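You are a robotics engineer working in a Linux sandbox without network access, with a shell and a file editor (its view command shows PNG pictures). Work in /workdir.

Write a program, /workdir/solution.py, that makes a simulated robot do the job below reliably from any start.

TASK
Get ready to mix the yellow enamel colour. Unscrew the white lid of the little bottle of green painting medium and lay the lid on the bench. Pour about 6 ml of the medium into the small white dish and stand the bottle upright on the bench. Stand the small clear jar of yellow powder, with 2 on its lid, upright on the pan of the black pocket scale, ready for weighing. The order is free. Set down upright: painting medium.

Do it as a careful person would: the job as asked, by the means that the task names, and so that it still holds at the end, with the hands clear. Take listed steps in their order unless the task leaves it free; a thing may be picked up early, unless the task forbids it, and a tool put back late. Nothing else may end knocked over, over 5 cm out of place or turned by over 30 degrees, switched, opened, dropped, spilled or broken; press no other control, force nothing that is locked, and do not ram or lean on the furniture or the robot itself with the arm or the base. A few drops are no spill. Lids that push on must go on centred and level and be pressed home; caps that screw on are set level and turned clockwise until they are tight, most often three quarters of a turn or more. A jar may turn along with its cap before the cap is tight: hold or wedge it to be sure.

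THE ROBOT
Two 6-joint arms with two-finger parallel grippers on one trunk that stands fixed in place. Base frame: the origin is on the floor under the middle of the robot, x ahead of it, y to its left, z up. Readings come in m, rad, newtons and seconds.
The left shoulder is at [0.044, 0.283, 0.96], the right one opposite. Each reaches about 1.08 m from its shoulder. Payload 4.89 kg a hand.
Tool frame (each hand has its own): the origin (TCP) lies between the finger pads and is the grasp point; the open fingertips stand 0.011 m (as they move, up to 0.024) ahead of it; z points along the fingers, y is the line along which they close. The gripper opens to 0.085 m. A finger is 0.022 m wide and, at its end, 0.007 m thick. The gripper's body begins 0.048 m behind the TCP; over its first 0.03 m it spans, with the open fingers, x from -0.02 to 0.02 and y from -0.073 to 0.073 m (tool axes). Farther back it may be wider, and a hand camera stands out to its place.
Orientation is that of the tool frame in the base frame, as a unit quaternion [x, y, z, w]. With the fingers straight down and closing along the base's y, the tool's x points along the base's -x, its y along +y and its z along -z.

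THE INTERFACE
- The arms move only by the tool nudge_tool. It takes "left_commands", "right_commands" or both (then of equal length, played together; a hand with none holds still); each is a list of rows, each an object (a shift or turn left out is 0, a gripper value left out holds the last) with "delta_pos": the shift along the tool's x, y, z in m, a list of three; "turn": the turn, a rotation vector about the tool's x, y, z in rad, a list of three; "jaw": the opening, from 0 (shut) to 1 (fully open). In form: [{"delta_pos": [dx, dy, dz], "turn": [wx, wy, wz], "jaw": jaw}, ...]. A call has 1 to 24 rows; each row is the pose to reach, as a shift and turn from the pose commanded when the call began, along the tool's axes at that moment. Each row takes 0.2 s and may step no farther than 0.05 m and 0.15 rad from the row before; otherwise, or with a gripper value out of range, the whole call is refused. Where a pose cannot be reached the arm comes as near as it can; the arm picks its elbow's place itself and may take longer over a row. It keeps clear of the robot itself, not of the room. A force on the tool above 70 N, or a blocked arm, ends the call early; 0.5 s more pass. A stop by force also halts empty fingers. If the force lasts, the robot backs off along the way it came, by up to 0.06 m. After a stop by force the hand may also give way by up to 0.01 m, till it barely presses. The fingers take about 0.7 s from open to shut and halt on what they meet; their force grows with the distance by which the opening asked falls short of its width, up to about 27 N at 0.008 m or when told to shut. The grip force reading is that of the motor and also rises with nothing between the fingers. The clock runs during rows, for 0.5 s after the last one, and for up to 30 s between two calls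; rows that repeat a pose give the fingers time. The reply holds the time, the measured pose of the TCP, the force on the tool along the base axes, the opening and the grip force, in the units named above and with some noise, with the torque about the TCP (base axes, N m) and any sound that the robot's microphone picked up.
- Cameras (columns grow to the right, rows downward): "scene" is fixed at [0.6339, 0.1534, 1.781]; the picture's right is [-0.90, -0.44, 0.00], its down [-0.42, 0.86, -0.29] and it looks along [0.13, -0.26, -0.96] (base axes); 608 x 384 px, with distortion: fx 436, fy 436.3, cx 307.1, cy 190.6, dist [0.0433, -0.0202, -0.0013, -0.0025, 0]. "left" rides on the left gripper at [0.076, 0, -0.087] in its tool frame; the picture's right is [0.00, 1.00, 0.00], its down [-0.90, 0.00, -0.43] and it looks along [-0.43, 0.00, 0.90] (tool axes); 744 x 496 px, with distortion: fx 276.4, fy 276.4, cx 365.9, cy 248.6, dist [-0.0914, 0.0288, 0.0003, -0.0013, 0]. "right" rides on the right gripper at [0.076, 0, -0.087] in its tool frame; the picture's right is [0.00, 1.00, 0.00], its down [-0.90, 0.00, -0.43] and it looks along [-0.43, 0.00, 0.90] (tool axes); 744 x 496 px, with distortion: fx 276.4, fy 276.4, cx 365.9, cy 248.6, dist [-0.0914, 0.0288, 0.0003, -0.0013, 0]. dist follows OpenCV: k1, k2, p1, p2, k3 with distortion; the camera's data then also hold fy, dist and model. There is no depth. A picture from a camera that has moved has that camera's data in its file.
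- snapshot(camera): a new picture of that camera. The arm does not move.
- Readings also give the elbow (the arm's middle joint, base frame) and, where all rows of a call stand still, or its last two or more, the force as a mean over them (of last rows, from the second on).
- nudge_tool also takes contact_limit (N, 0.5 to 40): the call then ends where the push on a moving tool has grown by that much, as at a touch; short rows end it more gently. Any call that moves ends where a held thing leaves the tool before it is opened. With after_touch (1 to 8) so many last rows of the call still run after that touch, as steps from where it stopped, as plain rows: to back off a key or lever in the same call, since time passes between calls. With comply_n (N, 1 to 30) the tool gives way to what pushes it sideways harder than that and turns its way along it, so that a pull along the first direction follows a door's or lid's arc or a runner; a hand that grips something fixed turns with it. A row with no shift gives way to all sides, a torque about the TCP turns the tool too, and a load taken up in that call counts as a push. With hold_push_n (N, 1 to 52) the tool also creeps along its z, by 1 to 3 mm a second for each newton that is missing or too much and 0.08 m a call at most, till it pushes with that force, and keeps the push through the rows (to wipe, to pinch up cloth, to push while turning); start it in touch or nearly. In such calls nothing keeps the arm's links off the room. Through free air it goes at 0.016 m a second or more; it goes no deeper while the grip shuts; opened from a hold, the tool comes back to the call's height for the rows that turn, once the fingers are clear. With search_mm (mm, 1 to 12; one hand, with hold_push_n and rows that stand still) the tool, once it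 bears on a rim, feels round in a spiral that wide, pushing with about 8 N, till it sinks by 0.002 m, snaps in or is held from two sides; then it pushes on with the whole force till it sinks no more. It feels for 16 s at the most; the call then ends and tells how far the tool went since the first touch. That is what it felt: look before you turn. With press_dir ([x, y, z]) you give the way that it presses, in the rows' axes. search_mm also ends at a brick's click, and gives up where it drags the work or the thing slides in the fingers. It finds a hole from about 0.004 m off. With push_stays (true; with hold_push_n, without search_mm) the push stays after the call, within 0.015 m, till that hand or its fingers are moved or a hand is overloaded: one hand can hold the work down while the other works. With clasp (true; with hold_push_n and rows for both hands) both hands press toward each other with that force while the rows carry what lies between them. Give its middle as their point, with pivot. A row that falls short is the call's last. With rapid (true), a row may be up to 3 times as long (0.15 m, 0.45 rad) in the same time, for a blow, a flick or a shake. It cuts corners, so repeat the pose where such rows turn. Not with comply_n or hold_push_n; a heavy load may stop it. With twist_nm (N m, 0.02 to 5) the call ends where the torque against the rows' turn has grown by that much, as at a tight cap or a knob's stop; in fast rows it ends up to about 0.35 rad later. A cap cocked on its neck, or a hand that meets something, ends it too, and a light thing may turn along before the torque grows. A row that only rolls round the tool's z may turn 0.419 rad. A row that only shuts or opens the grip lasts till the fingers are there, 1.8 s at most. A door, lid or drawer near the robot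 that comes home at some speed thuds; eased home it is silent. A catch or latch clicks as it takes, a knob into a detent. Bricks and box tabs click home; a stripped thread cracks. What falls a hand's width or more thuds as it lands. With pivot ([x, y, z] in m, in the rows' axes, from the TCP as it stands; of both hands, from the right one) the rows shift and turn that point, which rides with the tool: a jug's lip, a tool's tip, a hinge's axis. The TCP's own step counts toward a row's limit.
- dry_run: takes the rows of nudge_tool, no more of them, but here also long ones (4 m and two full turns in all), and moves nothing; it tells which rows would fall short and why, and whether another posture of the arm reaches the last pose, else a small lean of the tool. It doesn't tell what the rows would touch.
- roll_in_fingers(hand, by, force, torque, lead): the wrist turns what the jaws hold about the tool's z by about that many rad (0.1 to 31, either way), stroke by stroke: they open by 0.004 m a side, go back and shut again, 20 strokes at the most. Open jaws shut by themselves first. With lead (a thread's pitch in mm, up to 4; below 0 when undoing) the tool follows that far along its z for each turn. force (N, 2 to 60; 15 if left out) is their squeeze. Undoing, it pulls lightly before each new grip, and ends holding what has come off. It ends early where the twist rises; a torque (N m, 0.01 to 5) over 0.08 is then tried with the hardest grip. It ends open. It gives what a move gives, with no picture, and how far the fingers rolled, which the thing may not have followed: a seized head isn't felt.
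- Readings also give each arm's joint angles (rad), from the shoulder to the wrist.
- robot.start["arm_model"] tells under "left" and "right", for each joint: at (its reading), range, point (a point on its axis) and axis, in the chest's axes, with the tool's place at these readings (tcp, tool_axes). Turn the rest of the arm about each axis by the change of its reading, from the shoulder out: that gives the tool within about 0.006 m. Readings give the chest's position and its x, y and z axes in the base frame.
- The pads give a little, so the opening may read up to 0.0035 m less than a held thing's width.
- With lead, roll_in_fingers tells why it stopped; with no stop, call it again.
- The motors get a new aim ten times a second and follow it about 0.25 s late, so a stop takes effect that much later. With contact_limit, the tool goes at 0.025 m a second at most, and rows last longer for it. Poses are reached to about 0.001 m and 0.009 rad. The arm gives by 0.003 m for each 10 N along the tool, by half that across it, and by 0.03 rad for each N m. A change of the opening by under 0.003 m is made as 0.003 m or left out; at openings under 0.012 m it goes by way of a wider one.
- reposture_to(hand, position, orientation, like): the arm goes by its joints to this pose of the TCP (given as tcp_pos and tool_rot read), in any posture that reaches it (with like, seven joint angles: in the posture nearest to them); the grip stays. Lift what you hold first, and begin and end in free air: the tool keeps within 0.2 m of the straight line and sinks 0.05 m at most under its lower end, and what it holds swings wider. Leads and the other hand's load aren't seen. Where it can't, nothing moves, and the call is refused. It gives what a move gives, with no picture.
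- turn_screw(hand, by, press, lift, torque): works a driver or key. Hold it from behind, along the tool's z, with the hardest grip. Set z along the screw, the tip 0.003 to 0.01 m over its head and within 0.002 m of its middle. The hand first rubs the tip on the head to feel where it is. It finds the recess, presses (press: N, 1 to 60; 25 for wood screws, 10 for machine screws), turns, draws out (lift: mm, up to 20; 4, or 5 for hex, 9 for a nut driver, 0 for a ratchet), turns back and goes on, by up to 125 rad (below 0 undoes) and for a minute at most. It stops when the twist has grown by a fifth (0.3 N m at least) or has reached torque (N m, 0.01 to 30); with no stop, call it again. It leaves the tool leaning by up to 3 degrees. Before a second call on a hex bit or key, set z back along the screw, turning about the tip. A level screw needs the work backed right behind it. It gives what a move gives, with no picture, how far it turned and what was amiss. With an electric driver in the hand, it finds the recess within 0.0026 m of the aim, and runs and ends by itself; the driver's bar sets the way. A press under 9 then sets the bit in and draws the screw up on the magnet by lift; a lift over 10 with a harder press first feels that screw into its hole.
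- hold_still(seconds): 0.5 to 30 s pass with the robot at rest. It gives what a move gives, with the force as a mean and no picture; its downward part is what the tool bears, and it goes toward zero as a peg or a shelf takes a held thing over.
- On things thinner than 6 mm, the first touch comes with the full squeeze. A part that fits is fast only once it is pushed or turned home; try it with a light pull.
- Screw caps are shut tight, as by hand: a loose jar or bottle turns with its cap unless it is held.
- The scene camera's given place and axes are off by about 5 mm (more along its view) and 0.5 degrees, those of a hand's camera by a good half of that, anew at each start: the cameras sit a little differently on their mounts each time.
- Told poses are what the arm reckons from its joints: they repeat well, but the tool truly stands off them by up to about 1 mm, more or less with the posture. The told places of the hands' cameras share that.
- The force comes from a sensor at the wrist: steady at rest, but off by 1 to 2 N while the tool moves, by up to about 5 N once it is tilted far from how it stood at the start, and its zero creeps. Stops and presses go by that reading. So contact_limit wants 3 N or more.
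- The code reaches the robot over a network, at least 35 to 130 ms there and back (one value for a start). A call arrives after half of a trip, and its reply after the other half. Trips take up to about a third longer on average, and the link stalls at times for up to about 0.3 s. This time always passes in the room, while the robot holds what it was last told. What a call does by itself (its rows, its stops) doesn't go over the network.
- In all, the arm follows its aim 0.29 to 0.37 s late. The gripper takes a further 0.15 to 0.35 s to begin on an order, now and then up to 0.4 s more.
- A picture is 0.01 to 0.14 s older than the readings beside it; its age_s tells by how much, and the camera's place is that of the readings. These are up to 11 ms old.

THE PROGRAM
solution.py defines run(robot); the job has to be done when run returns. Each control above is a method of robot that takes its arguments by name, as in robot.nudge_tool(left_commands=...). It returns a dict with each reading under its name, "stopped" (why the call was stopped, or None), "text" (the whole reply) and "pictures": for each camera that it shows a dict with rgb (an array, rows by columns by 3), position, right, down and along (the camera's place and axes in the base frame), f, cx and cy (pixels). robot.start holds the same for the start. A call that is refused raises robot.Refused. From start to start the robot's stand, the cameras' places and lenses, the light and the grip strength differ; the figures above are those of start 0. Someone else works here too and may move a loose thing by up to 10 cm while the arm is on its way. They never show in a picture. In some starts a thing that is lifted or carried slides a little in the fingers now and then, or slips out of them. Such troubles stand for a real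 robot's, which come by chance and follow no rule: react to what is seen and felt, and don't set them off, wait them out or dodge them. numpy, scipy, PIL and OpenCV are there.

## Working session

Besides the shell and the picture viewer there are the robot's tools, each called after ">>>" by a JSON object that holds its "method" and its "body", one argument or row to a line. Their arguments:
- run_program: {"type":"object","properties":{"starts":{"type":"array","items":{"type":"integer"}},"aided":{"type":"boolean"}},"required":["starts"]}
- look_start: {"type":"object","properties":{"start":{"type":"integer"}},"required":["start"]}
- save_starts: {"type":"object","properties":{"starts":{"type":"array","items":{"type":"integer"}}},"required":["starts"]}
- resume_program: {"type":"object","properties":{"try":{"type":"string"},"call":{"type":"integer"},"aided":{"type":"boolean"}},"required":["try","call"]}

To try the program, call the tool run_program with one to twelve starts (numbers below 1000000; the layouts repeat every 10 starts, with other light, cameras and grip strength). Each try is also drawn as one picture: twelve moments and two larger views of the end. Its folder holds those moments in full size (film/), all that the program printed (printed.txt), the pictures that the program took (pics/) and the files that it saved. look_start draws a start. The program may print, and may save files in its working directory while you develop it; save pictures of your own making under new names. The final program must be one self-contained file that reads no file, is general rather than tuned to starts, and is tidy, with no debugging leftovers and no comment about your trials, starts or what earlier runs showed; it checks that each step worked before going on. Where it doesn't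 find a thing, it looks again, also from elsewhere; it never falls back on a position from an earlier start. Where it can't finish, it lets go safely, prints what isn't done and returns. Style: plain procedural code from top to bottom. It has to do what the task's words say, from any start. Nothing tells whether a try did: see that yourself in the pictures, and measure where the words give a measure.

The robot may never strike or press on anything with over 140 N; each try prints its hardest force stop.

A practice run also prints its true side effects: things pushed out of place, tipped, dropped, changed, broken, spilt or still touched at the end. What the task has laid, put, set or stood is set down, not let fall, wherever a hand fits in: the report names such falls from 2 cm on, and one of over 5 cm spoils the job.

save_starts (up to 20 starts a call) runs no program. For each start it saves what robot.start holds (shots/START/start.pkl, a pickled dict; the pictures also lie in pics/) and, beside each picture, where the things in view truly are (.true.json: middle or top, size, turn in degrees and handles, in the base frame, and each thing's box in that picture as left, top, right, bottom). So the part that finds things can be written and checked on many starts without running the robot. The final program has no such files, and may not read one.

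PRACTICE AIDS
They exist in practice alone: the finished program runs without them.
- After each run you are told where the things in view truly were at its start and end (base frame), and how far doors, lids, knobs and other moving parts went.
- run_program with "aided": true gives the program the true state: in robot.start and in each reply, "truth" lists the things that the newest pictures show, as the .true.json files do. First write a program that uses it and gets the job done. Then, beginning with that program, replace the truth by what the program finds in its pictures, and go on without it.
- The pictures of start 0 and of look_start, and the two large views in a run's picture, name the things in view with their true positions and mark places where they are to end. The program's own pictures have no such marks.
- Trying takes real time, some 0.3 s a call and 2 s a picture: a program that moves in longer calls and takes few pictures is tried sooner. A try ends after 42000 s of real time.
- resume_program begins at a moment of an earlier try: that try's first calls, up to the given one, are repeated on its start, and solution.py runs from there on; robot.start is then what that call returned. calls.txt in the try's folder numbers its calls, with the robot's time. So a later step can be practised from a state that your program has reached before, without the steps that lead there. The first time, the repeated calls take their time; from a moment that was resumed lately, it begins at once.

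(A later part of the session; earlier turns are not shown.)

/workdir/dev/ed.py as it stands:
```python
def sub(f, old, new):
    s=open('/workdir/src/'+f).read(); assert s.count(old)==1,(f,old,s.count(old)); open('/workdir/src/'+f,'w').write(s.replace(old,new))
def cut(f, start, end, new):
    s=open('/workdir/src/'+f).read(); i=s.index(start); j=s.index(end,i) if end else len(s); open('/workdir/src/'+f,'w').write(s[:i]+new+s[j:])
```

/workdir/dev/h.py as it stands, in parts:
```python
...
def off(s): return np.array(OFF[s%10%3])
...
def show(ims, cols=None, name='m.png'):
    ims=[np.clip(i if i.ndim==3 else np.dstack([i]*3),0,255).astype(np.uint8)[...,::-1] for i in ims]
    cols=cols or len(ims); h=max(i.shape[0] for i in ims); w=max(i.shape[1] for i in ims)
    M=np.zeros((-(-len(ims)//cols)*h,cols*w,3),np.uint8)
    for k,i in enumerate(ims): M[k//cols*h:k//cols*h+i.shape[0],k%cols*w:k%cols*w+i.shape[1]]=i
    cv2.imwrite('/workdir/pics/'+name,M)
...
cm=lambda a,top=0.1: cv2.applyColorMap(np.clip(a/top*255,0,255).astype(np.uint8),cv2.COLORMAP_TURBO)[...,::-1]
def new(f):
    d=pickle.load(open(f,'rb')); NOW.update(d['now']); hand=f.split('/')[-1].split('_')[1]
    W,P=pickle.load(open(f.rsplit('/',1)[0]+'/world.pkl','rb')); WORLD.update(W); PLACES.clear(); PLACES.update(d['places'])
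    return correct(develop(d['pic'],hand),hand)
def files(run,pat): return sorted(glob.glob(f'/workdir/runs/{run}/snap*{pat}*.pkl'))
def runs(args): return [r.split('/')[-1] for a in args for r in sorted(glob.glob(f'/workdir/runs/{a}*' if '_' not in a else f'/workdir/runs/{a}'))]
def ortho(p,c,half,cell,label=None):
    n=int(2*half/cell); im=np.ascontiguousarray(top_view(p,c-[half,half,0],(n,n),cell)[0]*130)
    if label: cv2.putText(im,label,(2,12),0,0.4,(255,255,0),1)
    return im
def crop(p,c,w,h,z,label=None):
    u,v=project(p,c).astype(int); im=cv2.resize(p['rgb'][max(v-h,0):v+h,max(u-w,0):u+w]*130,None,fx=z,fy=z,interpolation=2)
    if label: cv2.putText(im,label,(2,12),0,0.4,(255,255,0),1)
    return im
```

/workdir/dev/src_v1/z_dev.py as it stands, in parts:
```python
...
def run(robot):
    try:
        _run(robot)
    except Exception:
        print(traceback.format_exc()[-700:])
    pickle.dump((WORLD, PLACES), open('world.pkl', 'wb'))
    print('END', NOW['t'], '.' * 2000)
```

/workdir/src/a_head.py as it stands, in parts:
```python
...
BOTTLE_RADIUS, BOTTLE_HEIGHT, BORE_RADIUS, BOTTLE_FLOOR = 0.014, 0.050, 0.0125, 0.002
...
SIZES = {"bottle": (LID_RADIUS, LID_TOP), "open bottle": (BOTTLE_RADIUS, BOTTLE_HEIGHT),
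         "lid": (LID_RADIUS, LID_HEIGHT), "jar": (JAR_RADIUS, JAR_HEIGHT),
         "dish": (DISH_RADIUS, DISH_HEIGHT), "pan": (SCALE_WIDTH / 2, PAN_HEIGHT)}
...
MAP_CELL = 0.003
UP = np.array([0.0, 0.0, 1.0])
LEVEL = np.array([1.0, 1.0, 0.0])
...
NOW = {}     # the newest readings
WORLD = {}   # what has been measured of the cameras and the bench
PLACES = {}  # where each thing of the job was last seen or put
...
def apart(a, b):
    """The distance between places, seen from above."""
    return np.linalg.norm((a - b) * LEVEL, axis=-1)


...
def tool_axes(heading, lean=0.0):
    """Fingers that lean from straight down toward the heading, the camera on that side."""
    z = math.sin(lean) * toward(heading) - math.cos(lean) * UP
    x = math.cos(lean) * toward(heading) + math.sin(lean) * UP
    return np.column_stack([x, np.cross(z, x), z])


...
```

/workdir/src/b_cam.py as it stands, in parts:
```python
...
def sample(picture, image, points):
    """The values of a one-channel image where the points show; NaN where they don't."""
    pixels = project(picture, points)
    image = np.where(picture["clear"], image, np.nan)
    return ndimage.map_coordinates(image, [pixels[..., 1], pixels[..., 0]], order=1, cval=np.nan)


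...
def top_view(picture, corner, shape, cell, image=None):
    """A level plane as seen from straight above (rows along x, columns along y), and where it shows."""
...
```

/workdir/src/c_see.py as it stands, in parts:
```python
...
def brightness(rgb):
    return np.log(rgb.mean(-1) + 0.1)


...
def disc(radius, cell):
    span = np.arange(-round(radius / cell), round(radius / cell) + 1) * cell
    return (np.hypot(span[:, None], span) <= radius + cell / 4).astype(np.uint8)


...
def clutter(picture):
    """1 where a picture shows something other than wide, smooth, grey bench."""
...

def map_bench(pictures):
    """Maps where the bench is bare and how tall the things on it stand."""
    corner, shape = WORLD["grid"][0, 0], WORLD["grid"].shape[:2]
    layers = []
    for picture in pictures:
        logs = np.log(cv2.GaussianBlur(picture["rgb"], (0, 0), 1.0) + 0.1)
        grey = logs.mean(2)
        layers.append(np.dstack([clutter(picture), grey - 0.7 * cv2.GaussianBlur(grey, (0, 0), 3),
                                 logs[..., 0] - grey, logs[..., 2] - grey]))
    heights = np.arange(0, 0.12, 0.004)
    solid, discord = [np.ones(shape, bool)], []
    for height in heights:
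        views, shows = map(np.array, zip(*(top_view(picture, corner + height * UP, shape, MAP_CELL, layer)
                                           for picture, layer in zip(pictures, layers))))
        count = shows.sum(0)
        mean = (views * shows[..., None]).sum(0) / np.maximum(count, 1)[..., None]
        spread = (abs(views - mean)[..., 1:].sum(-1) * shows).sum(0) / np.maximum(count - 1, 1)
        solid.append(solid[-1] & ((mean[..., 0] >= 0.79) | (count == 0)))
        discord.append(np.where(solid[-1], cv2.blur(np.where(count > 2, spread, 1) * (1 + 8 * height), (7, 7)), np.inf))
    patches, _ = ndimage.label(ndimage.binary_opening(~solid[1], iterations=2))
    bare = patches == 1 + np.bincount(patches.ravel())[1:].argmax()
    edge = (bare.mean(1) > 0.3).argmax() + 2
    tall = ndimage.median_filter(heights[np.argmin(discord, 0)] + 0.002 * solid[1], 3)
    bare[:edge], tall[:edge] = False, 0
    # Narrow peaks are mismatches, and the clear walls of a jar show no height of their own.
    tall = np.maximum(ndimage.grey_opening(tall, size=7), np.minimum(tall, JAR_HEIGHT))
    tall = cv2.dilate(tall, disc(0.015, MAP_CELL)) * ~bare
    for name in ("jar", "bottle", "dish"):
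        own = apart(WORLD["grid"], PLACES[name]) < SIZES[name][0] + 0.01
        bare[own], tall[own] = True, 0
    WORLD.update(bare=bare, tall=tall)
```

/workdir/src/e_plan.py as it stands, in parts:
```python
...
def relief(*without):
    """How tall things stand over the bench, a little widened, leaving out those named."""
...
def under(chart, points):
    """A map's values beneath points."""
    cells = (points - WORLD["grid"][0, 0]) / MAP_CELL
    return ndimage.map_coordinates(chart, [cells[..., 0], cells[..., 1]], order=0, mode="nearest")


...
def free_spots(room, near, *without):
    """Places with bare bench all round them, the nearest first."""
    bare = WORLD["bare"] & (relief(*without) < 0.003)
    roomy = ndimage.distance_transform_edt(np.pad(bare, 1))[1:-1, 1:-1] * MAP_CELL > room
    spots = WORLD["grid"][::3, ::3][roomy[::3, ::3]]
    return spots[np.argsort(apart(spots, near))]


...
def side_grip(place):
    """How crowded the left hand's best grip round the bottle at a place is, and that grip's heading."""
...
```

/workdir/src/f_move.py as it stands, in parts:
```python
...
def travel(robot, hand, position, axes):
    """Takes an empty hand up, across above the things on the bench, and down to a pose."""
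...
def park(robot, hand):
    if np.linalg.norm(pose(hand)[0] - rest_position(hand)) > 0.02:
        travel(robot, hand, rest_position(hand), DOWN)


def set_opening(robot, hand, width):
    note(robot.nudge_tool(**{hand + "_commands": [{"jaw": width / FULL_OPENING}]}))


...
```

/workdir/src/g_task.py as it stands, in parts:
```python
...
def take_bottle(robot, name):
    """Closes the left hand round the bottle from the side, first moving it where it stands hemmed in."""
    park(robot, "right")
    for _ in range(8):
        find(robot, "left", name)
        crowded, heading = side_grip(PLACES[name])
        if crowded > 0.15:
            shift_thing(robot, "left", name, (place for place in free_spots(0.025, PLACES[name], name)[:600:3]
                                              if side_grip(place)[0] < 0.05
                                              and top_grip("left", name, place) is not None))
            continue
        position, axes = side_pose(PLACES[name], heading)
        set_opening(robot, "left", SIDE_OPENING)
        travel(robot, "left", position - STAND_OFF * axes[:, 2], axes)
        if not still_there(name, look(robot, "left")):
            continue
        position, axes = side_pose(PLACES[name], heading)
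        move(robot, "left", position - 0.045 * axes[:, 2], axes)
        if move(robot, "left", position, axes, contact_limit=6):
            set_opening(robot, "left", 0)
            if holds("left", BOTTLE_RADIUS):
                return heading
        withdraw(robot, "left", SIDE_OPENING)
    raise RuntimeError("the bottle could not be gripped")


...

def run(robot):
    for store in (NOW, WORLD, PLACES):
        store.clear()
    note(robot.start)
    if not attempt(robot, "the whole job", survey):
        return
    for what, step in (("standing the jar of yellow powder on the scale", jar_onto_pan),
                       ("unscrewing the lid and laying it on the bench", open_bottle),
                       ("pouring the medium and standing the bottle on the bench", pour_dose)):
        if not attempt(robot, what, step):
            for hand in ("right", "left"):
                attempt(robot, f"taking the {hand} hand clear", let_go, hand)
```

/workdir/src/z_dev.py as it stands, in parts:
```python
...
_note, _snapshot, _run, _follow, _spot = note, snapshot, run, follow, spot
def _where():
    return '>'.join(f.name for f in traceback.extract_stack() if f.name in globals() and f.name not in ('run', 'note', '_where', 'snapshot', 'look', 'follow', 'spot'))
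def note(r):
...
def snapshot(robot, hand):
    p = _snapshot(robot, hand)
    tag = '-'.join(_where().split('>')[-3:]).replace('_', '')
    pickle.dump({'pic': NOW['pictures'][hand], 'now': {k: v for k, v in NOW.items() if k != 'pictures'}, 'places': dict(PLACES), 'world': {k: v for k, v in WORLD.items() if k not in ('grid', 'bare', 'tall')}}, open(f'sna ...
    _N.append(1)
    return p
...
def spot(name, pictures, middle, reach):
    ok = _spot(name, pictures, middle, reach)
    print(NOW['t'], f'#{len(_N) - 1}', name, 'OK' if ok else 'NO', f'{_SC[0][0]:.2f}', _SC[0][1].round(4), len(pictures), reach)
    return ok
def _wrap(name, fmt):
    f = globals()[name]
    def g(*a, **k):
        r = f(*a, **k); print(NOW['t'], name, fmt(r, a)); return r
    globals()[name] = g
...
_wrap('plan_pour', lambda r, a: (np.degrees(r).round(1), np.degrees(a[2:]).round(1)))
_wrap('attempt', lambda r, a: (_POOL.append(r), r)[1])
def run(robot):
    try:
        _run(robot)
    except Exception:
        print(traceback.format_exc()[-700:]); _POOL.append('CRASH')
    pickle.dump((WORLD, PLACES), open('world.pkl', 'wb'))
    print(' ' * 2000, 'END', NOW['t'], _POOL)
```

View /workdir/pics/m.png

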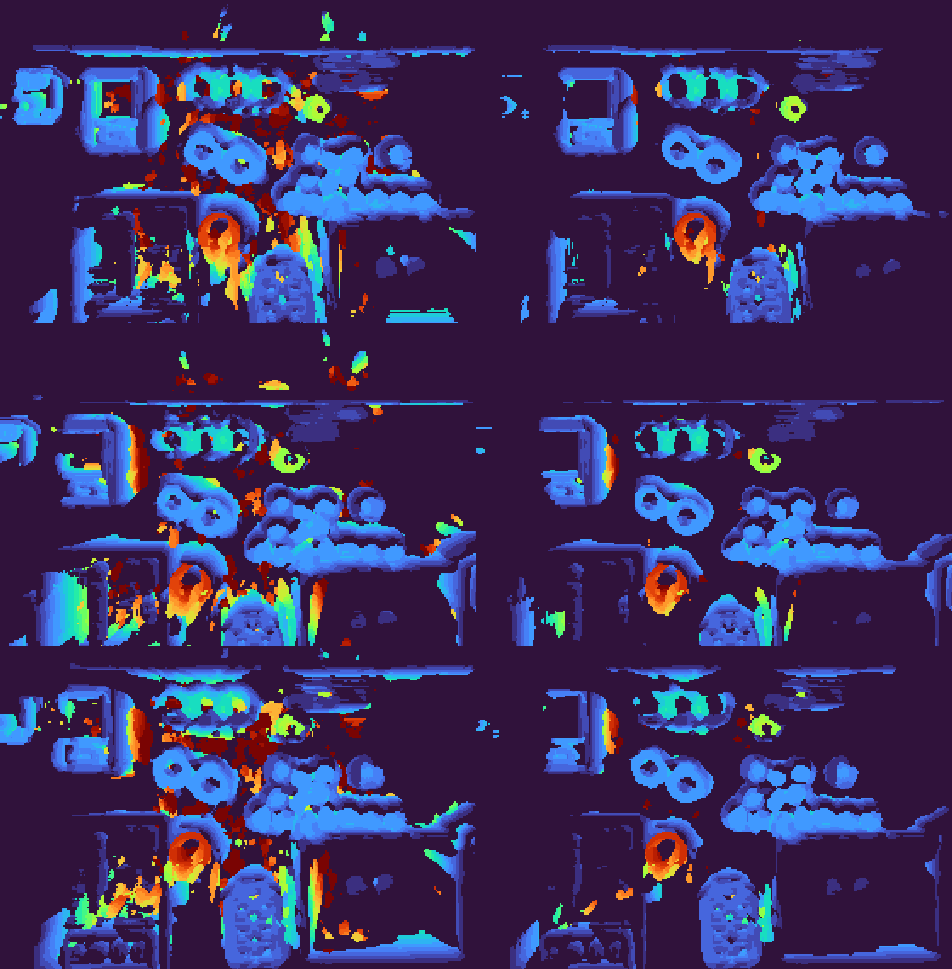

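```bash
cd /workdir; python3 - <<'E'
exec(open('/workdir/dev/ed.py').read())
cut('c_see.py','def map_bench',None,'''def map_bench(pictures):
    """Maps where the bench is bare, and how tall things stand, by the height at which the views agree on edges."""
    corner, shape = WORLD["grid"][0, 0], WORLD["grid"].shape[:2]

    def level_views(images, height):
        return map(np.array, zip(*(top_view(picture, corner + height * UP, shape, MAP_CELL, image)
                                   for picture, image in zip(pictures, images))))

    views, shows = level_views([clutter(picture) for picture in pictures], 0)
    patches, _ = ndimage.label(ndimage.binary_opening((views * shows).sum(0) < 0.79 * shows.sum(0), iterations=2))
    bare = patches == 1 + np.bincount(patches.ravel())[1:].argmax()
    edge = (bare.mean(1) > 0.3).argmax() + 2
    bare[:edge] = False

    greys = [brightness(cv2.GaussianBlur(picture["rgb"], (0, 0), 1.2)) for picture in pictures]
    heights, agreement = np.arange(0.002, 0.12, 0.004), []
    for height in heights:
        views, shows = level_views(greys, height)
        slopes = np.gradient(views, axis=1) + 1j * np.gradient(views, axis=2)
        common = (slopes / (abs(slopes) + 0.03) * shows).sum(0) / np.maximum(shows.sum(0), len(pictures) / 2)
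        agreement.append(cv2.blur(abs(common) ** 2, (5, 5)))
    tall = ndimage.median_filter(heights[np.argmax(agreement, 0)] * (np.max(agreement, 0) > 0.17), 5)
    tall[:edge] = 0
    for name in ("jar", "bottle", "dish"):
        bare[apart(WORLD["grid"], PLACES[name]) < SIZES[name][0] + 0.01] = True
    WORLD.update(bare=bare, tall=cv2.dilate(tall * ~bare, disc(0.015, MAP_CELL)) * ~bare)


''')
E
cat > dev/v11.py <<'E'
exec(open('/workdir/dev/h.py').read())
ims=[]
for r in runs(sys.argv[1:]):
    s=int(r.split('start')[1])
    if r=='014_start9': continue
    ps=[new(f) for f in files(r,'survey')[:12]]; new(files(r,'012')[0]); map_bench(ps)
    t=WORLD['tall']; im=cm(t).copy(); im[(~WORLD['bare'])&(t<0.003)]=(90,90,90)
    i,j=(off(s)[:2]/MAP_CELL).astype(int); ims.append(cv2.resize(im[40+i:175+i,45+j:260+j],None,fx=1.3,fy=1.3,interpolation=0))
    print(r,[int(under(t,np.array([x,y,0])+off(s)[None])[0]*1000) for x,y in [(0.731,0.09),(0.718,0.09),(0.728,0.016),(0.715,0.016),(0.741,0.052),(0.777,0.009),(0.809,-0.019),(0.615,-0.06),(0.615,-0.172),(0.725,-0.175),(0.84,-0.145)]])
show(ims,4)
E
python3 dev/v11.py 013 014 022
```

```text
013_start5 [22, 22, 18, 18, 22, 22, 22, 30, 30, 22, 86]
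013_start6 [22, 22, 18, 18, 22, 22, 22, 34, 30, 22, 90]
013_start7 [22, 22, 18, 18, 22, 22, 22, 42, 30, 22, 86]
014_start10 [22, 22, 22, 22, 22, 18, 22, 34, 30, 22, 86]
014_start11 [22, 22, 22, 22, 22, 22, 22, 34, 30, 22, 86]
014_start12 [22, 22, 18, 18, 22, 22, 22, 30, 30, 22, 86]
014_start13 [22, 22, 18, 18, 22, 18, 22, 34, 30, 22, 86]
014_start14 [18, 18, 22, 18, 22, 18, 22, 30, 30, 22, 86]
014_start15 [22, 22, 22, 22, 22, 22, 22, 30, 30, 22, 86]
014_start8 [22, 22, 18, 18, 22, 22, 22, 30, 30, 22, 90]
022_start14 [22, 18, 22, 18, 22, 18, 22, 30, 30, 22, 86]
022_start8 [22, 22, 22, 22, 22, 22, 22, 30, 30, 22, 86]
022_start9 [18, 18, 18, 18, 18, 22, 22, 34, 30, 22, 90]
```

View /workdir/pics/m.png

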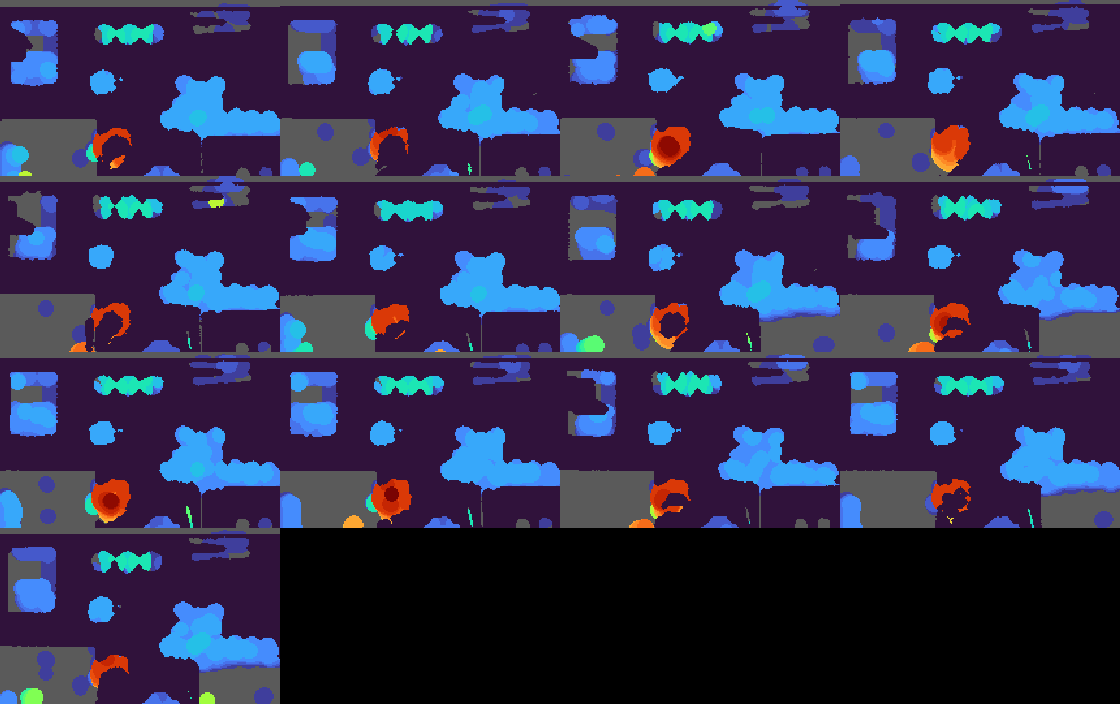

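```bash
cd /workdir; python3 - <<'E'
exec(open('/workdir/dev/ed.py').read())
cut('c_see.py','        bare[apart(WORLD',None,'''        beyond = apart(WORLD["grid"], PLACES[name]) - SIZES[name][0]
        bare[beyond < 0.01], tall[beyond < 0.025] = True, 0
    WORLD.update(bare=bare, tall=cv2.dilate(tall * ~bare, disc(0.024, MAP_CELL)) * ~bare)


''')
cut('e_plan.py','    """Places with bare bench all round','    roomy =','''    """Places with bare bench all round them and nothing tall nearby, the nearest first."""
    tall = relief(*without)
    bare = WORLD["bare"] & (tall < 0.003) & (cv2.dilate(tall, disc(0.05, MAP_CELL)) < 0.06)
''')
sub('g_task.py','crowded > 0.15','crowded > 0.08')
sub('g_task.py','side_grip(place)[0] < 0.05','side_grip(place)[0] < 0.02')
sub('z_dev.py','def run(robot):','''SIDEVIEW = True
def sideview(robot):
    B = PLACES.get('bottle', PLACES.get('open bottle'))
    set_opening(robot, 'right', 0.085)
    travel(robot, 'right', B + [-0.105, 0, 0.03], tool_axes(math.pi, math.radians(-45))); snapshot(robot, 'right'); park(robot, 'right')
_survey = survey
def survey(robot):
    _survey(robot)
    if SIDEVIEW: sideview(robot)
def run(robot):''')
sub('z_dev.py','        _run(robot)\n','        _run(robot)\n        if SIDEVIEW: sideview(robot)\n')
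sub('z_dev.py',"' ' * 2000","'.' * 2000")
sub('z_dev.py',"_wrap('attempt'","_wrap('side_grip', lambda r, a: r)\n_wrap('attempt'")
sub('z_dev.py',"len(pictures), reach)","len(pictures), round(reach, 3))")
sub('z_dev.py',"('run', 'note',","('run', 'attempt', 'note',")
E
dev/build.sh dev; python3 dev/v7.py 022_start8 022_start9 022_start14 014_start11 | grep -v "^\[6, 6\|^0\."
```

```text
1212 ../solution.py
[12, 12, 12, 12, 12, 12, 16, 26, 36, 36, 36, 36, 36, 34, 34, 36, 36, 36, 36, 36, 36, 26, 16, 12, 12, 12, 12, 12, 12, 12, 12, 14, 14, 14, 23, 31, 34, 34, 34, 34, 34, 31]
022_start8 side 0.02571161224035956 -95.0
[-95.     -95.     -95.      37.234   66.5802] [0.0734 0.0507 0.0332] 0.7071642875671387
[6, 12, 12, 16, 18, 18, 25, 27, 27, 27, 27, 27, 27, 27, 27, 27, 27, 27, 27]
[12, 12, 12, 12, 12, 12, 16, 26, 36, 36, 36, 36, 36, 30, 30, 36, 36, 36, 36, 36, 26, 16, 16, 12, 12, 12, 12, 12, 12, 12, 12, 14, 14, 14, 23, 31, 31, 31, 31, 31, 31, 31]
022_start9 side 0.005975417892279955 -95.0
[-105.      -95.      -93.       37.234    66.5802] [0.0774 0.0507 0.0332] 1.6502931118011475
[6, 12, 12, 12, 14, 14, 19, 23, 23, 27, 27, 27, 27, 27, 27, 31, 31, 31, 31, 31, 31]
[12, 12, 12, 12, 12, 12, 16, 26, 36, 36, 36, 36, 36, 34, 34, 36, 36, 36, 36, 36, 26, 16, 16, 12, 12, 12, 12, 12, 12, 12, 12, 14, 14, 14, 23, 31, 31, 31, 31, 31, 31, 31]
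022_start14 side 0.016629323823907582 -103.0
[-103.     -103.     -103.       37.234    66.5802] [0.0734 0.0508 0.0332] 1.1304380893707275
[8, 16, 16, 16, 21, 27, 27, 27, 27, 27, 27, 27, 27, 27, 27, 27, 27, 27, 27, 27, 27]
[12, 12, 12, 12, 12, 12, 16, 26, 36, 36, 36, 36, 36, 34, 34, 36, 36, 36, 36, 36, 36, 26, 16, 12, 12, 12, 12, 12, 12, 12, 12, 14, 14, 14, 22, 31, 31, 31, 31, 31, 31, 31, 31]
014_start11 side 0.1598391220959554 -119.0
[-119.     -119.     -119.       37.234    66.5802] [0.0774 0.0508 0.0332] 1.5702276229858398
[9, 18, 27, 27, 27, 27, 27, 27, 27, 27, 27, 31, 31, 31, 31, 31, 31, 31, 31, 31, 31, 31]
```

```bash
cd /workdir; cat > dev/v12.py <<'E'
exec(open('/workdir/dev/h.py').read())
src=open('/workdir/src/c_see.py').read()
variants={'base':src,
 'w2':src.replace('(5, 5)))\n    tall','(5, 5)) * (1 - 2 * height))\n    tall'),
 'w3':src.replace('(5, 5)))\n    tall','(5, 5)) * (1 - 3.5 * height))\n    tall'),
 'w2m7':src.replace('(5, 5)))\n    tall','(5, 5)) * (1 - 2 * height))\n    tall').replace('0.17), 5)','0.17), 7)')}
for r in runs(sys.argv[1:]):
    s=int(r.split('start')[1])
    if r=='014_start9': continue
    ps=[new(f) for f in files(r,'survey')[:12]]; out=r
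    for k,v in variants.items():
        exec(v); new(files(r,'012')[0]); map_bench(ps); t=WORLD['tall']; g=WORLD['grid']-off(s)
        reg=lambda x0,x1,y0,y1:(g[...,0]>x0)&(g[...,0]<x1)&(g[...,1]>y0)&(g[...,1]<y1)
        del PLACES['jar']
        out+=f" | {k} sp {t[reg(0.5,0.66,0,0.25)].max()*1000:.0f} cl {t[reg(0.7,0.83,-0.04,0.25)].max()*1000:.0f} pot {t[reg(0.58,0.65,-0.2,-0.03)].max()*1000:.0f} tub {(t[reg(0.82,0.92,-0.2,-0.1)]>0.07).sum()} sg {side_grip(PLACES['bottle'])[0]:.3f}"
    print(out)
E
python3 dev/v12.py 013 014 022
```

```text
013_start5 | base sp 6 cl 26 pot 34 tub 386 sg 0.025 | w2 sp 6 cl 26 pot 34 tub 383 sg 0.025 | w3 sp 6 cl 22 pot 34 tub 365 sg 0.025 | w2m7 sp 6 cl 22 pot 30 tub 377 sg 0.025
013_start6 | base sp 10 cl 26 pot 34 tub 332 sg 0.019 | w2 sp 6 cl 26 pot 34 tub 325 sg 0.016 | w3 sp 6 cl 26 pot 34 tub 304 sg 0.016 | w2m7 sp 6 cl 22 pot 34 tub 318 sg 0.001
013_start7 | base sp 10 cl 26 pot 42 tub 773 sg 0.035 | w2 sp 10 cl 26 pot 34 tub 761 sg 0.035 | w3 sp 10 cl 26 pot 34 tub 752 sg 0.035 | w2m7 sp 6 cl 22 pot 34 tub 761 sg 0.035
014_start10 | base sp 6 cl 26 pot 34 tub 761 sg 0.019 | w2 sp 6 cl 26 pot 34 tub 755 sg 0.019 | w3 sp 6 cl 26 pot 34 tub 734 sg 0.019 | w2m7 sp 6 cl 26 pot 34 tub 747 sg 0.004
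014_start11 | base sp 54 cl 26 pot 34 tub 354 sg 0.160 | w2 sp 10 cl 26 pot 34 tub 348 sg 0.027 | w3 sp 10 cl 26 pot 34 tub 347 sg 0.027 | w2m7 sp 6 cl 22 pot 34 tub 347 sg 0.027
014_start12 | base sp 6 cl 26 pot 30 tub 485 sg 0.016 | w2 sp 6 cl 26 pot 30 tub 479 sg 0.016 | w3 sp 6 cl 22 pot 30 tub 469 sg 0.016 | w2m7 sp 6 cl 22 pot 30 tub 472 sg 0.016
014_start13 | base sp 6 cl 26 pot 34 tub 430 sg 0.016 | w2 sp 6 cl 26 pot 34 tub 420 sg 0.016 | w3 sp 6 cl 26 pot 34 tub 406 sg 0.016 | w2m7 sp 6 cl 26 pot 34 tub 412 sg 0.012
014_start14 | base sp 14 cl 22 pot 34 tub 534 sg 0.005 | w2 sp 14 cl 22 pot 34 tub 525 sg 0.004 | w3 sp 14 cl 22 pot 34 tub 517 sg 0.004 | w2m7 sp 10 cl 22 pot 34 tub 515 sg 0.004
014_start15 | base sp 10 cl 26 pot 34 tub 787 sg 0.025 | w2 sp 10 cl 22 pot 34 tub 777 sg 0.004 | w3 sp 10 cl 22 pot 34 tub 768 sg 0.004 | w2m7 sp 10 cl 22 pot 34 tub 774 sg 0.004
014_start8 | base sp 10 cl 22 pot 34 tub 777 sg 0.016 | w2 sp 10 cl 22 pot 34 tub 765 sg 0.016 | w3 sp 10 cl 22 pot 34 tub 757 sg 0.016 | w2m7 sp 10 cl 22 pot 34 tub 765 sg 0.001
022_start14 | base sp 14 cl 22 pot 34 tub 520 sg 0.017 | w2 sp 14 cl 22 pot 34 tub 510 sg 0.012 | w3 sp 14 cl 22 pot 34 tub 507 sg 0.012 | w2m7 sp 10 cl 22 pot 34 tub 507 sg 0.004
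022_start8 | base sp 10 cl 22 pot 34 tub 378 sg 0.026 | w2 sp 10 cl 22 pot 34 tub 367 sg 0.026 | w3 sp 10 cl 22 pot 34 tub 364 sg 0.026 | w2m7 sp 10 cl 22 pot 34 tub 366 sg 0.004
022_start9 | base sp 6 cl 26 pot 34 tub 382 sg 0.006 | w2 sp 6 cl 26 pot 34 tub 372 sg 0.004 | w3 sp 6 cl 26 pot 34 tub 299 sg 0.004 | w2m7 sp 6 cl 26 pot 34 tub 367 sg 0.004
```

```bash
cd /workdir; python3 - <<'E'
exec(open('/workdir/dev/ed.py').read())
sub('c_see.py','(5, 5)))\n    tall','(5, 5)) * (1 - 2.5 * height))\n    tall')
sub('c_see.py','0.17), 5)','0.17), 7)')
sub('g_task.py','crowded > 0.08','crowded > 0.1')
sub('z_dev.py',"print('.' * 2000, 'END'","print(chr(10) * 2000, 'END'")
E
dev/build.sh dev
```

```text
1212 ../solution.py
```

>>> {"method": "run_program", "body": {
  "starts": [16,17,18,19],
  "aided": true
}}

```text
start 16: the program ran to its end; ended at 363 s after 180 calls; force stops 0; side effects: none; picture: runs/024_start16/film.png
truly, at the start (base frame, m): painting medium bottle middle [0.75, 0.03, 0.825], turned -90.0 degrees; white mixing dish middle [0.85, -0.11, 0.81], turned -90.0 degrees; work bench top [0.93, 0.2, 0.8], turned -90.0 degrees; yellow powder jar middle [0.831, 0.167, 0.809], turned -90.0 degrees; scale pan top [0.735, -0.33, 0.819], turned -90.0 degrees; mixing spatula middle [0.668, 0.097, 0.804], turned -92.0 degrees; powder spoon middle [0.7, 0.101, 0.803], turned -86.0 degrees; sky blue paint pot lid middle [0.715, -0.172, 0.827], turned -90.0 degrees; sky blue paint pot middle [0.715, -0.172, 0.815], turned -90.0 degrees; leaf green paint pot lid middle [0.715, -0.116, 0.827], turned -90.0 degrees; painting medium bottle lid middle [0.75, 0.03, 0.846], turned -90.0 degrees; pocket scale middle [0.755, -0.33, 0.809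], turned -90.0 degrees; leaf green paint pot middle [0.715, -0.116, 0.815], turned -90.0 degrees; distilled water bottle lid middle [0.695, -0.59, 0.93], turned -90.0 degrees; red paint pot lid middle [0.715, -0.06, 0.827], turned -90.0 degrees; scale tare key middle [0.801, -0.298, 0.815], slid to -0.0 (shut 0.0, open 0.002)
truly, at the end (base frame, m): painting medium bottle middle [0.749, 0.032, 0.825], turned -86.0 degrees; white mixing dish middle [0.85, -0.11, 0.81], turned -90.0 degrees; work bench top [0.93, 0.2, 0.8], turned -90.0 degrees; yellow powder jar middle [0.73, -0.33, 0.828], turned -90.0 degrees; scale pan top [0.735, -0.33, 0.819], turned -90.0 degrees; distilled water bottle lid middle [0.695, -0.59, 0.93], turned -90.0 degrees; jar lid middle [0.73, -0.33, 0.834], turned -90.0 degrees; distilled water bottle middle [0.695, -0.59, 0.867], turned -90.0 degrees; firing timer middle [0.73, -0.47, 0.81], turned -90.0 degrees; timer dial middle [0.746, -0.481, 0.827], turned to 0.0 degrees (shut 0.0, open 300.0); timer start key middle [0.758, -0.446, 0.819], slid to -0.0 (shut 0.0, open 0.002); pocket scale middle [0.755, -0.33, 0.809], turned -90.0 degrees; sky blue paint pot lid middle [0.715, -0.172, 0.827], turned -90.0 degrees; scale power key middle [0.801, -0.362, 0.815], slid to -0.0 (shut 0.0, open 0.002); sky blue paint pot middle [0.715, -0.172, 0.815], turned -90.0 degrees
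truly, parts that move: scale tare key slides from 0 (shut) to 2 (open) mm: -0 at the start, -0 to -0 on the way, -0 at the end; timer start key slides from 0 (shut) to 2 (open) mm: -0 at the start, -0 to -0 on the way, -0 at the end; scale power key slides from 0 (shut) to 2 (open) mm: -0 at the start, -0 to -0 on the way, -0 at the end; timer dial turns from 0 (shut) to 300 (open) degrees: 0 at the start, 0 to 0 on the way, 0 at the end
.76 [ 0.8505 -0.1095  0.8002] 1 0.015
336.2 #30 dish OK 0.76 [ 0.8505 -0.1095  0.8002] 1 0.015
336.2 pool_volume 8.18
340.9 #31 dish OK 0.80 [ 0.8505 -0.11    0.8002] 1 0.015
340.9 pool_volume 8.18
347.1 #32 dish OK 0.84 [ 0.8505 -0.1095  0.8002] 1 0.015
347.1 pool_volume 8.38
Not done: pouring the medium and standing the bottle on the bench (the dish holds about 8.2 ml).
351.4 attempt False
351.4 attempt True
351.4 attempt True




















































































































































































































































































































































































































































































































































































































































































































































































































































































































































































































































































































































































































































































































































































































































































































































































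



























































































































































































































































































































































































































































































 END 363.2 [True, True, True, 8.18, 8.18, 8.38, False, True, True]

start 17: the program ran to its end; ended at 331 s after 165 calls; force stops 0; side effects: none; picture: runs/024_start17/film.png
truly, at the start (base frame, m): painting medium bottle middle [0.65, 0.03, 0.825], turned -90.0 degrees; white mixing dish middle [0.75, -0.11, 0.81], turned -90.0 degrees; work bench top [0.83, 0.2, 0.8], turned -90.0 degrees; yellow powder jar middle [0.731, 0.167, 0.809], turned -90.0 degrees; scale pan top [0.635, -0.33, 0.819], turned -90.0 degrees; scale power key middle [0.701, -0.362, 0.815], slid to -0.0 (shut 0.0, open 0.002); scale tare key middle [0.701, -0.298, 0.815], slid to -0.0 (shut 0.0, open 0.002); pocket scale middle [0.655, -0.33, 0.809], turned -90.0 degrees; timer start key middle [0.658, -0.446, 0.819], slid to -0.0 (shut 0.0, open 0.002); timer dial middle [0.646, -0.481, 0.827], turned to 0.0 degrees (shut 0.0, open 300.0); sky blue paint pot lid middle [0.615, -0.172, 0.827], turned -90.0 degrees; distilled water bottle lid middle [0.595, -0.59, 0.93], turned -90.0 degrees; firing timer middle [0.63, -0.47, 0.81], turned -90.0 degrees; sky blue paint pot middle [0.615, -0.172, 0.815], turned -90.0 degrees; blue mixing dish middle [0.725, -0.175, 0.81], turned -90.0 degrees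; leaf green paint pot lid middle [0.615, -0.116, 0.827], turned -90.0 degrees
truly, at the end (base frame, m): painting medium bottle middle [0.649, 0.029, 0.825], turned -90.0 degrees; white mixing dish middle [0.75, -0.11, 0.81], turned -90.0 degrees; work bench top [0.83, 0.2, 0.8], turned -90.0 degrees; yellow powder jar middle [0.633, -0.33, 0.828], turned -90.0 degrees; scale pan top [0.635, -0.33, 0.819], turned -90.0 degrees; distilled water bottle lid middle [0.595, -0.59, 0.93], turned -90.0 degrees; jar lid middle [0.633, -0.33, 0.834], turned -90.0 degrees; distilled water bottle middle [0.595, -0.59, 0.867], turned -90.0 degrees; timer dial middle [0.646, -0.481, 0.827], turned to 0.0 degrees (shut 0.0, open 300.0); firing timer middle [0.63, -0.47, 0.81], turned -90.0 degrees; timer start key middle [0.658, -0.446, 0.819], slid to -0.0 (shut 0.0, open 0.002); pocket scale middle [0.655, -0.33, 0.809], turned -90.0 degrees; scale power key middle [0.701, -0.362, 0.815], slid to -0.0 (shut 0.0, open 0.002); sky blue paint pot lid middle [0.615, -0.172, 0.827], turned -90.0 degrees; scale tare key middle [0.701, -0.298, 0.815], slid to -0.0 (shut 0.0, open 0.002); clear flux jar lid middle [0.74, 0.515, 0.839], turned -90.0 degrees
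truly, parts that move: scale power key slides from 0 (shut) to 2 (open) mm: -0 at the start, -0 to -0 on the way, -0 at the end; scale tare key slides from 0 (shut) to 2 (open) mm: -0 at the start, -0 to -0 on the way, -0 at the end; timer start key slides from 0 (shut) to 2 (open) mm: -0 at the start, -0 to -0 on the way, -0 at the end; timer dial turns from 0 (shut) to 300 (open) degrees: 0 at the start, 0 to 0 on the way, 0 at the end
ng | painting medium bottle [0.649 0.029 0.825] tilt 0 yaw -90.0 [] 
292.9 #26 open bottle OK 0.90 [0.6495 0.0287 0.7999] 1 0.008
302.6 #27 dish OK 0.81 [ 0.75   -0.1105  0.7999] 1 0.015
305.3 #28 dish OK 0.80 [ 0.7505 -0.11    0.7999] 1 0.015
305.3 pool_volume 7.22
309.6 #29 dish OK 0.85 [ 0.751  -0.111   0.7999] 1 0.015
309.6 pool_volume 6.66
315.9 #30 dish OK 0.83 [ 0.751  -0.11    0.7999] 1 0.015
315.9 pool_volume 7.22
319.8 attempt True







































































































































































































































































































































































































































































































































































































































































































































































































































































































































































































































































































































































































































































































































































































































































































































































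








































































































































































































































































































































































































































































































 END 331.3 [True, True, True, 7.22, 6.66, 7.22, True]

start 18: the program ran to its end; ended at 369 s after 177 calls; force stops 0; side effects: none; picture: runs/024_start18/film.png
truly, at the start (base frame, m): painting medium bottle middle [0.7, 0.08, 0.825], turned -90.0 degrees; white mixing dish middle [0.8, -0.06, 0.81], turned -90.0 degrees; work bench top [0.88, 0.25, 0.8], turned -90.0 degrees; yellow powder jar middle [0.781, 0.217, 0.809], turned -90.0 degrees; scale pan top [0.685, -0.28, 0.819], turned -90.0 degrees; sky blue paint pot lid middle [0.665, -0.122, 0.827], turned -90.0 degrees; leaf green paint pot lid middle [0.665, -0.066, 0.827], turned -90.0 degrees; sky blue paint pot middle [0.665, -0.122, 0.815], turned -90.0 degrees; leaf green paint pot middle [0.665, -0.066, 0.815], turned -90.0 degrees; red paint pot lid middle [0.665, -0.01, 0.827], turned -90.0 degrees; red paint pot middle [0.665, -0.01, 0.815], turned -90.0 degrees; mixing spatula middle [0.618, 0.148, 0.804], turned -92.0 degrees; powder spoon middle [0.65, 0.151, 0.803], turned -86.0 degrees; pocket scale middle [0.705, -0.28, 0.809], turned -90.0 degrees; painting medium bottle lid middle [0.7, 0.08, 0.846], turned -90.0 degrees; scale tare key middle [0.751, -0.248, 0.815], slid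 to -0.0 (shut 0.0, open 0.002)
truly, at the end (base frame, m): painting medium bottle middle [0.699, 0.079, 0.825], turned -90.0 degrees; white mixing dish middle [0.8, -0.06, 0.81], turned -90.0 degrees; work bench top [0.88, 0.25, 0.8], turned -90.0 degrees; yellow powder jar middle [0.68, -0.28, 0.828], turned -90.0 degrees; scale pan top [0.685, -0.28, 0.819], turned -90.0 degrees; distilled water bottle lid middle [0.645, -0.54, 0.93], turned -90.0 degrees; distilled water bottle middle [0.645, -0.54, 0.867], turned -90.0 degrees; timer dial middle [0.696, -0.431, 0.827], turned to 0.0 degrees (shut 0.0, open 300.0); jar lid middle [0.68, -0.28, 0.834], turned -90.0 degrees; firing timer middle [0.68, -0.42, 0.81], turned -90.0 degrees; timer start key middle [0.708, -0.396, 0.819], slid to -0.0 (shut 0.0, open 0.002); pocket scale middle [0.705, -0.28, 0.809], turned -90.0 degrees; mixing spatula middle [0.618, 0.148, 0.804], turned -92.0 degrees; powder spoon middle [0.65, 0.151, 0.803], turned -86.0 degrees; scale power key middle [0.751, -0.312, 0.815], slid to -0.0 (shut 0.0, open 0.002); sponge middle [0.75, -0.53, 0.816]
truly, parts that move: scale tare key slides from 0 (shut) to 2 (open) mm: -0 at the start, -0 to -0 on the way, -0 at the end; scale power key slides from 0 (shut) to 2 (open) mm: -0 at the start, -0 to -0 on the way, -0 at the end; timer start key slides from 0 (shut) to 2 (open) mm: -0 at the start, -0 to -0 on the way, -0 at the end; timer dial turns from 0 (shut) to 300 (open) degrees: 0 at the start, 0 to 0 on the way, 0 at the end
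opening | painting medium bottle [0.699 0.079 0.825] tilt 0 yaw -90.0 [] 
327.7 #28 open bottle OK 0.85 [0.699  0.0778 0.799 ] 1 0.008
338.1 #29 dish OK 0.87 [ 0.8005 -0.06    0.799 ] 1 0.015
340.9 #30 dish OK 0.87 [ 0.8005 -0.06    0.799 ] 1 0.015
340.9 pool_volume 7.40
345.5 #31 dish OK 0.88 [ 0.8   -0.06   0.799] 1 0.015
345.5 pool_volume 6.85
351.9 #32 dish OK 0.89 [ 0.8005 -0.0605  0.799 ] 1 0.015
351.9 pool_volume 7.40
356.4 attempt True
































































































































































































































































































































































































































































































































































































































































































































































































































































































































































































































































































































































































































































































































































































































































































































































































































































































































































































































































































































































































































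















































 END 368.9 [True, True, True, 7.4, 6.85, 7.4, True]

start 19: the program ran to its end; ended at 366 s after 180 calls; force stops 0; side effects: none; picture: runs/024_start19/film.png
truly, at the start (base frame, m): painting medium bottle middle [0.75, 0.03, 0.825], turned -90.0 degrees; white mixing dish middle [0.85, -0.11, 0.81], turned -90.0 degrees; work bench top [0.93, 0.2, 0.8], turned -90.0 degrees; yellow powder jar middle [0.831, 0.167, 0.809], turned -90.0 degrees; scale pan top [0.735, -0.33, 0.819], turned -90.0 degrees; sky blue paint pot lid middle [0.715, -0.172, 0.827], turned -90.0 degrees; leaf green paint pot lid middle [0.715, -0.116, 0.827], turned -90.0 degrees; sky blue paint pot middle [0.715, -0.172, 0.815], turned -90.0 degrees; leaf green paint pot middle [0.715, -0.116, 0.815], turned -90.0 degrees; red paint pot lid middle [0.715, -0.06, 0.827], turned -90.0 degrees; mixing spatula middle [0.668, 0.097, 0.804], turned -92.0 degrees; red paint pot middle [0.715, -0.06, 0.815], turned -90.0 degrees; powder spoon middle [0.7, 0.101, 0.803], turned -86.0 degrees; pocket scale middle [0.755, -0.33, 0.809], turned -90.0 degrees; painting medium bottle lid middle [0.75, 0.03, 0.846], turned -90.0 degrees; scale tare key middle [0.801, -0.298, 0.815], slid to -0.0 (shut 0.0, open 0.002)
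truly, at the end (base frame, m): painting medium bottle middle [0.75, 0.029, 0.825], turned -89.0 degrees; white mixing dish middle [0.85, -0.11, 0.81], turned -90.0 degrees; work bench top [0.93, 0.2, 0.8], turned -90.0 degrees; yellow powder jar middle [0.731, -0.33, 0.828], turned -90.0 degrees; scale pan top [0.735, -0.33, 0.819], turned -90.0 degrees; distilled water bottle lid middle [0.695, -0.59, 0.93], turned -90.0 degrees; jar lid middle [0.731, -0.33, 0.834], turned -90.0 degrees; distilled water bottle middle [0.695, -0.59, 0.867], turned -90.0 degrees; firing timer middle [0.73, -0.47, 0.81], turned -90.0 degrees; timer dial middle [0.746, -0.481, 0.827], turned to 0.0 degrees (shut 0.0, open 300.0); timer start key middle [0.758, -0.446, 0.819], slid to -0.0 (shut 0.0, open 0.002); pocket scale middle [0.755, -0.33, 0.809], turned -90.0 degrees; sky blue paint pot lid middle [0.715, -0.172, 0.827], turned -90.0 degrees; scale power key middle [0.801, -0.362, 0.815], slid to -0.0 (shut 0.0, open 0.002); sky blue paint pot middle [0.715, -0.172, 0.815], turned -90.0 degrees
truly, parts that move: scale tare key slides from 0 (shut) to 2 (open) mm: -0 at the start, -0 to -0 on the way, -0 at the end; scale power key slides from 0 (shut) to 2 (open) mm: -0 at the start, -0 to -0 on the way, -0 at the end; timer start key slides from 0 (shut) to 2 (open) mm: -0 at the start, -0 to -0 on the way, -0 at the end; timer dial turns from 0 (shut) to 300 (open) degrees: 0 at the start, 0 to 0 on the way, 0 at the end
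ing | painting medium bottle [0.75  0.029 0.825] tilt 0 yaw -89.0 [] 
326.8 #28 open bottle OK 0.87 [0.7505 0.0278 0.7997] 1 0.008
337.0 #29 dish OK 0.81 [ 0.85   -0.1095  0.7997] 1 0.015
339.6 #30 dish OK 0.81 [ 0.85   -0.1095  0.7997] 1 0.015
339.6 pool_volume 7.22
344.0 #31 dish OK 0.79 [ 0.8505 -0.11    0.7997] 1 0.015
344.0 pool_volume 6.66
350.2 #32 dish OK 0.81 [ 0.8505 -0.1095  0.7997] 1 0.015
350.2 pool_volume 7.40
354.6 attempt True

































































































































































































































































































































































































































































































































































































































































































































































































































































































































































































































































































































































































































































































































































































































































































































































































































































































































































































































































































































































































































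














































 END 366.4 [True, True, True, 7.22, 6.66, 7.4, True]
```

```bash
cd /workdir; for s in 16 17 18 19; do echo == $s; grep "TRUTH\|STOP\|SOUND\| NO \|fill_l\|plan_p" runs/024_start$s/printed.txt | grep -v "set_opening" | cut -c1-170; done; cat > dev/v13.py <<'E'
exec(open('/workdir/dev/h.py').read())
def column(p,B):
    u=(B-p['place'])*LEVEL; u/=np.linalg.norm(u); side=np.cross(UP,u)
    hs=np.arange(-0.006,0.05,0.00005); ex=p['rgb'][...,1]-p['rgb'][...,::2].max(2); p=dict(p,clear=True)
    prof=sample(p,ex,(B-BORE_RADIUS*u)+np.linspace(-0.003,0.003,7)[:,None,None]*side+hs[:,None]*UP).mean(0)
    d=ndimage.gaussian_filter1d(prof,10,order=1)
    ws=np.arange(-0.02,0.02,0.00005); prof=sample(p,ex,B+np.linspace(0.008,0.018,9)[:,None,None]*UP+ws[:,None]*side).mean(0); e=ndimage.gaussian_filter1d(prof,10,order=1)
    return hs[d.argmax()]*1000,hs[d.argmin()]*1000,(ws[e.argmin()]-ws[e.argmax()])*1000
if __name__=='__main__':
  ims=[]
  for r in runs(sys.argv[1:]):
    L=[]
    for f in files(r,'sideview'):
        p=new(f); B=np.array([t['centre'] for t in NOW['truth'] if t['name']=='painting medium bottle'][0])*LEVEL+WORLD['bench']*UP
        L.append(column(p,B)); ims.append(crop(p,B+0.025*UP,28,42,3,r)[::-1])
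    for f in files(r,'right_*measurepool')[-3:]:
        p=new(f); ims.append(ortho(p,PLACES['dish']+0.01*UP,0.06,0.00048,r))
    pools=[l.split()[-1] for l in open(f'/workdir/runs/{r}/printed.txt') if 'pool_volume' in l]
    print(r,np.round(L,1).tolist(),'poured',round(((L[0][1]-L[0][0])-(L[-1][1]-L[-1][0]))*0.4909,2),pools)
  show(ims,5)
E
python3 dev/v13.py 024
```

```text
== 16
  TRUTH 266.3 open_bottle>unscrew>move | painting medium bottle lid [0.748 0.001 0.866] tilt 0 yaw -51.0 ['right'] [-0.3  0.  19.5]
  TRUTH 271.9 open_bottle>carry_over | painting medium bottle lid [ 0.771 -0.132  0.829] tilt 0 yaw -129.0 ['right'] [ 0.   0.8 16.4]
293.4 fill_level 36.3
294.6 fill_level 36.3
294.6 plan_pour (array([-104.9,  -94.9,  -92.9]), array([46.6, 69.9]))
301.9 fill_level 36.4
  TRUTH 304.8 pour_dose>pour_once>tip_bottle | painting medium bottle [ 0.861 -0.072  0.835] tilt 48 yaw -75.0 ['left'] [ 0.8 -0.5 12.9]
== 17
  TRUTH 238.2 open_bottle>unscrew>move | painting medium bottle lid [0.647 0.001 0.868] tilt 0 yaw -48.0 ['right'] [ 0.4  0.2 18.1]
264.0 fill_level 37.6
265.3 fill_level 37.7
265.3 plan_pour (array([-94.8, -94.8, -94.8]), array([43.6, 68.8]))
272.2 fill_level 38.5
== 18
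  TRUTH 272.5 open_bottle>unscrew>move | painting medium bottle lid [0.696 0.05  0.868] tilt 0 yaw -50.0 ['right'] [ 0.7  0.6 16.9]
298.2 fill_level 37.5
299.5 fill_level 37.5
299.5 plan_pour (array([-95., -95., -95.]), array([43.8, 68.9]))
306.5 fill_level 37.7
== 19
  TRUTH 268.1 open_bottle>unscrew>move | painting medium bottle lid [ 0.747 -0.001  0.867] tilt 1 yaw -50.0 ['right'] [ 0.2  0.2 18. ]
295.2 fill_level 36.4
296.5 fill_level 36.4
296.5 plan_pour (array([-104.9,  -94.9,  -92.9]), array([46.3, 69.9]))
304.5 fill_level 37.0
024_start16 [[1.8, 36.2, 25.7], [39.0, 23.4, 25.7]] poured 24.54 ['8.18', '8.18', '8.38']
024_start17 [[40.4, 36.3, 25.5], [42.5, 24.4, 25.7]] poured 6.85 ['7.22', '6.66', '7.22']
024_start18 [[2.7, 37.3, 25.7], [37.9, 26.5, 25.8]] poured 22.58 ['7.40', '6.85', '7.40']
024_start19 [[39.9, 35.9, 25.6], [43.2, 24.1, 25.8]] poured 7.41 ['7.22', '6.66', '7.40']
```

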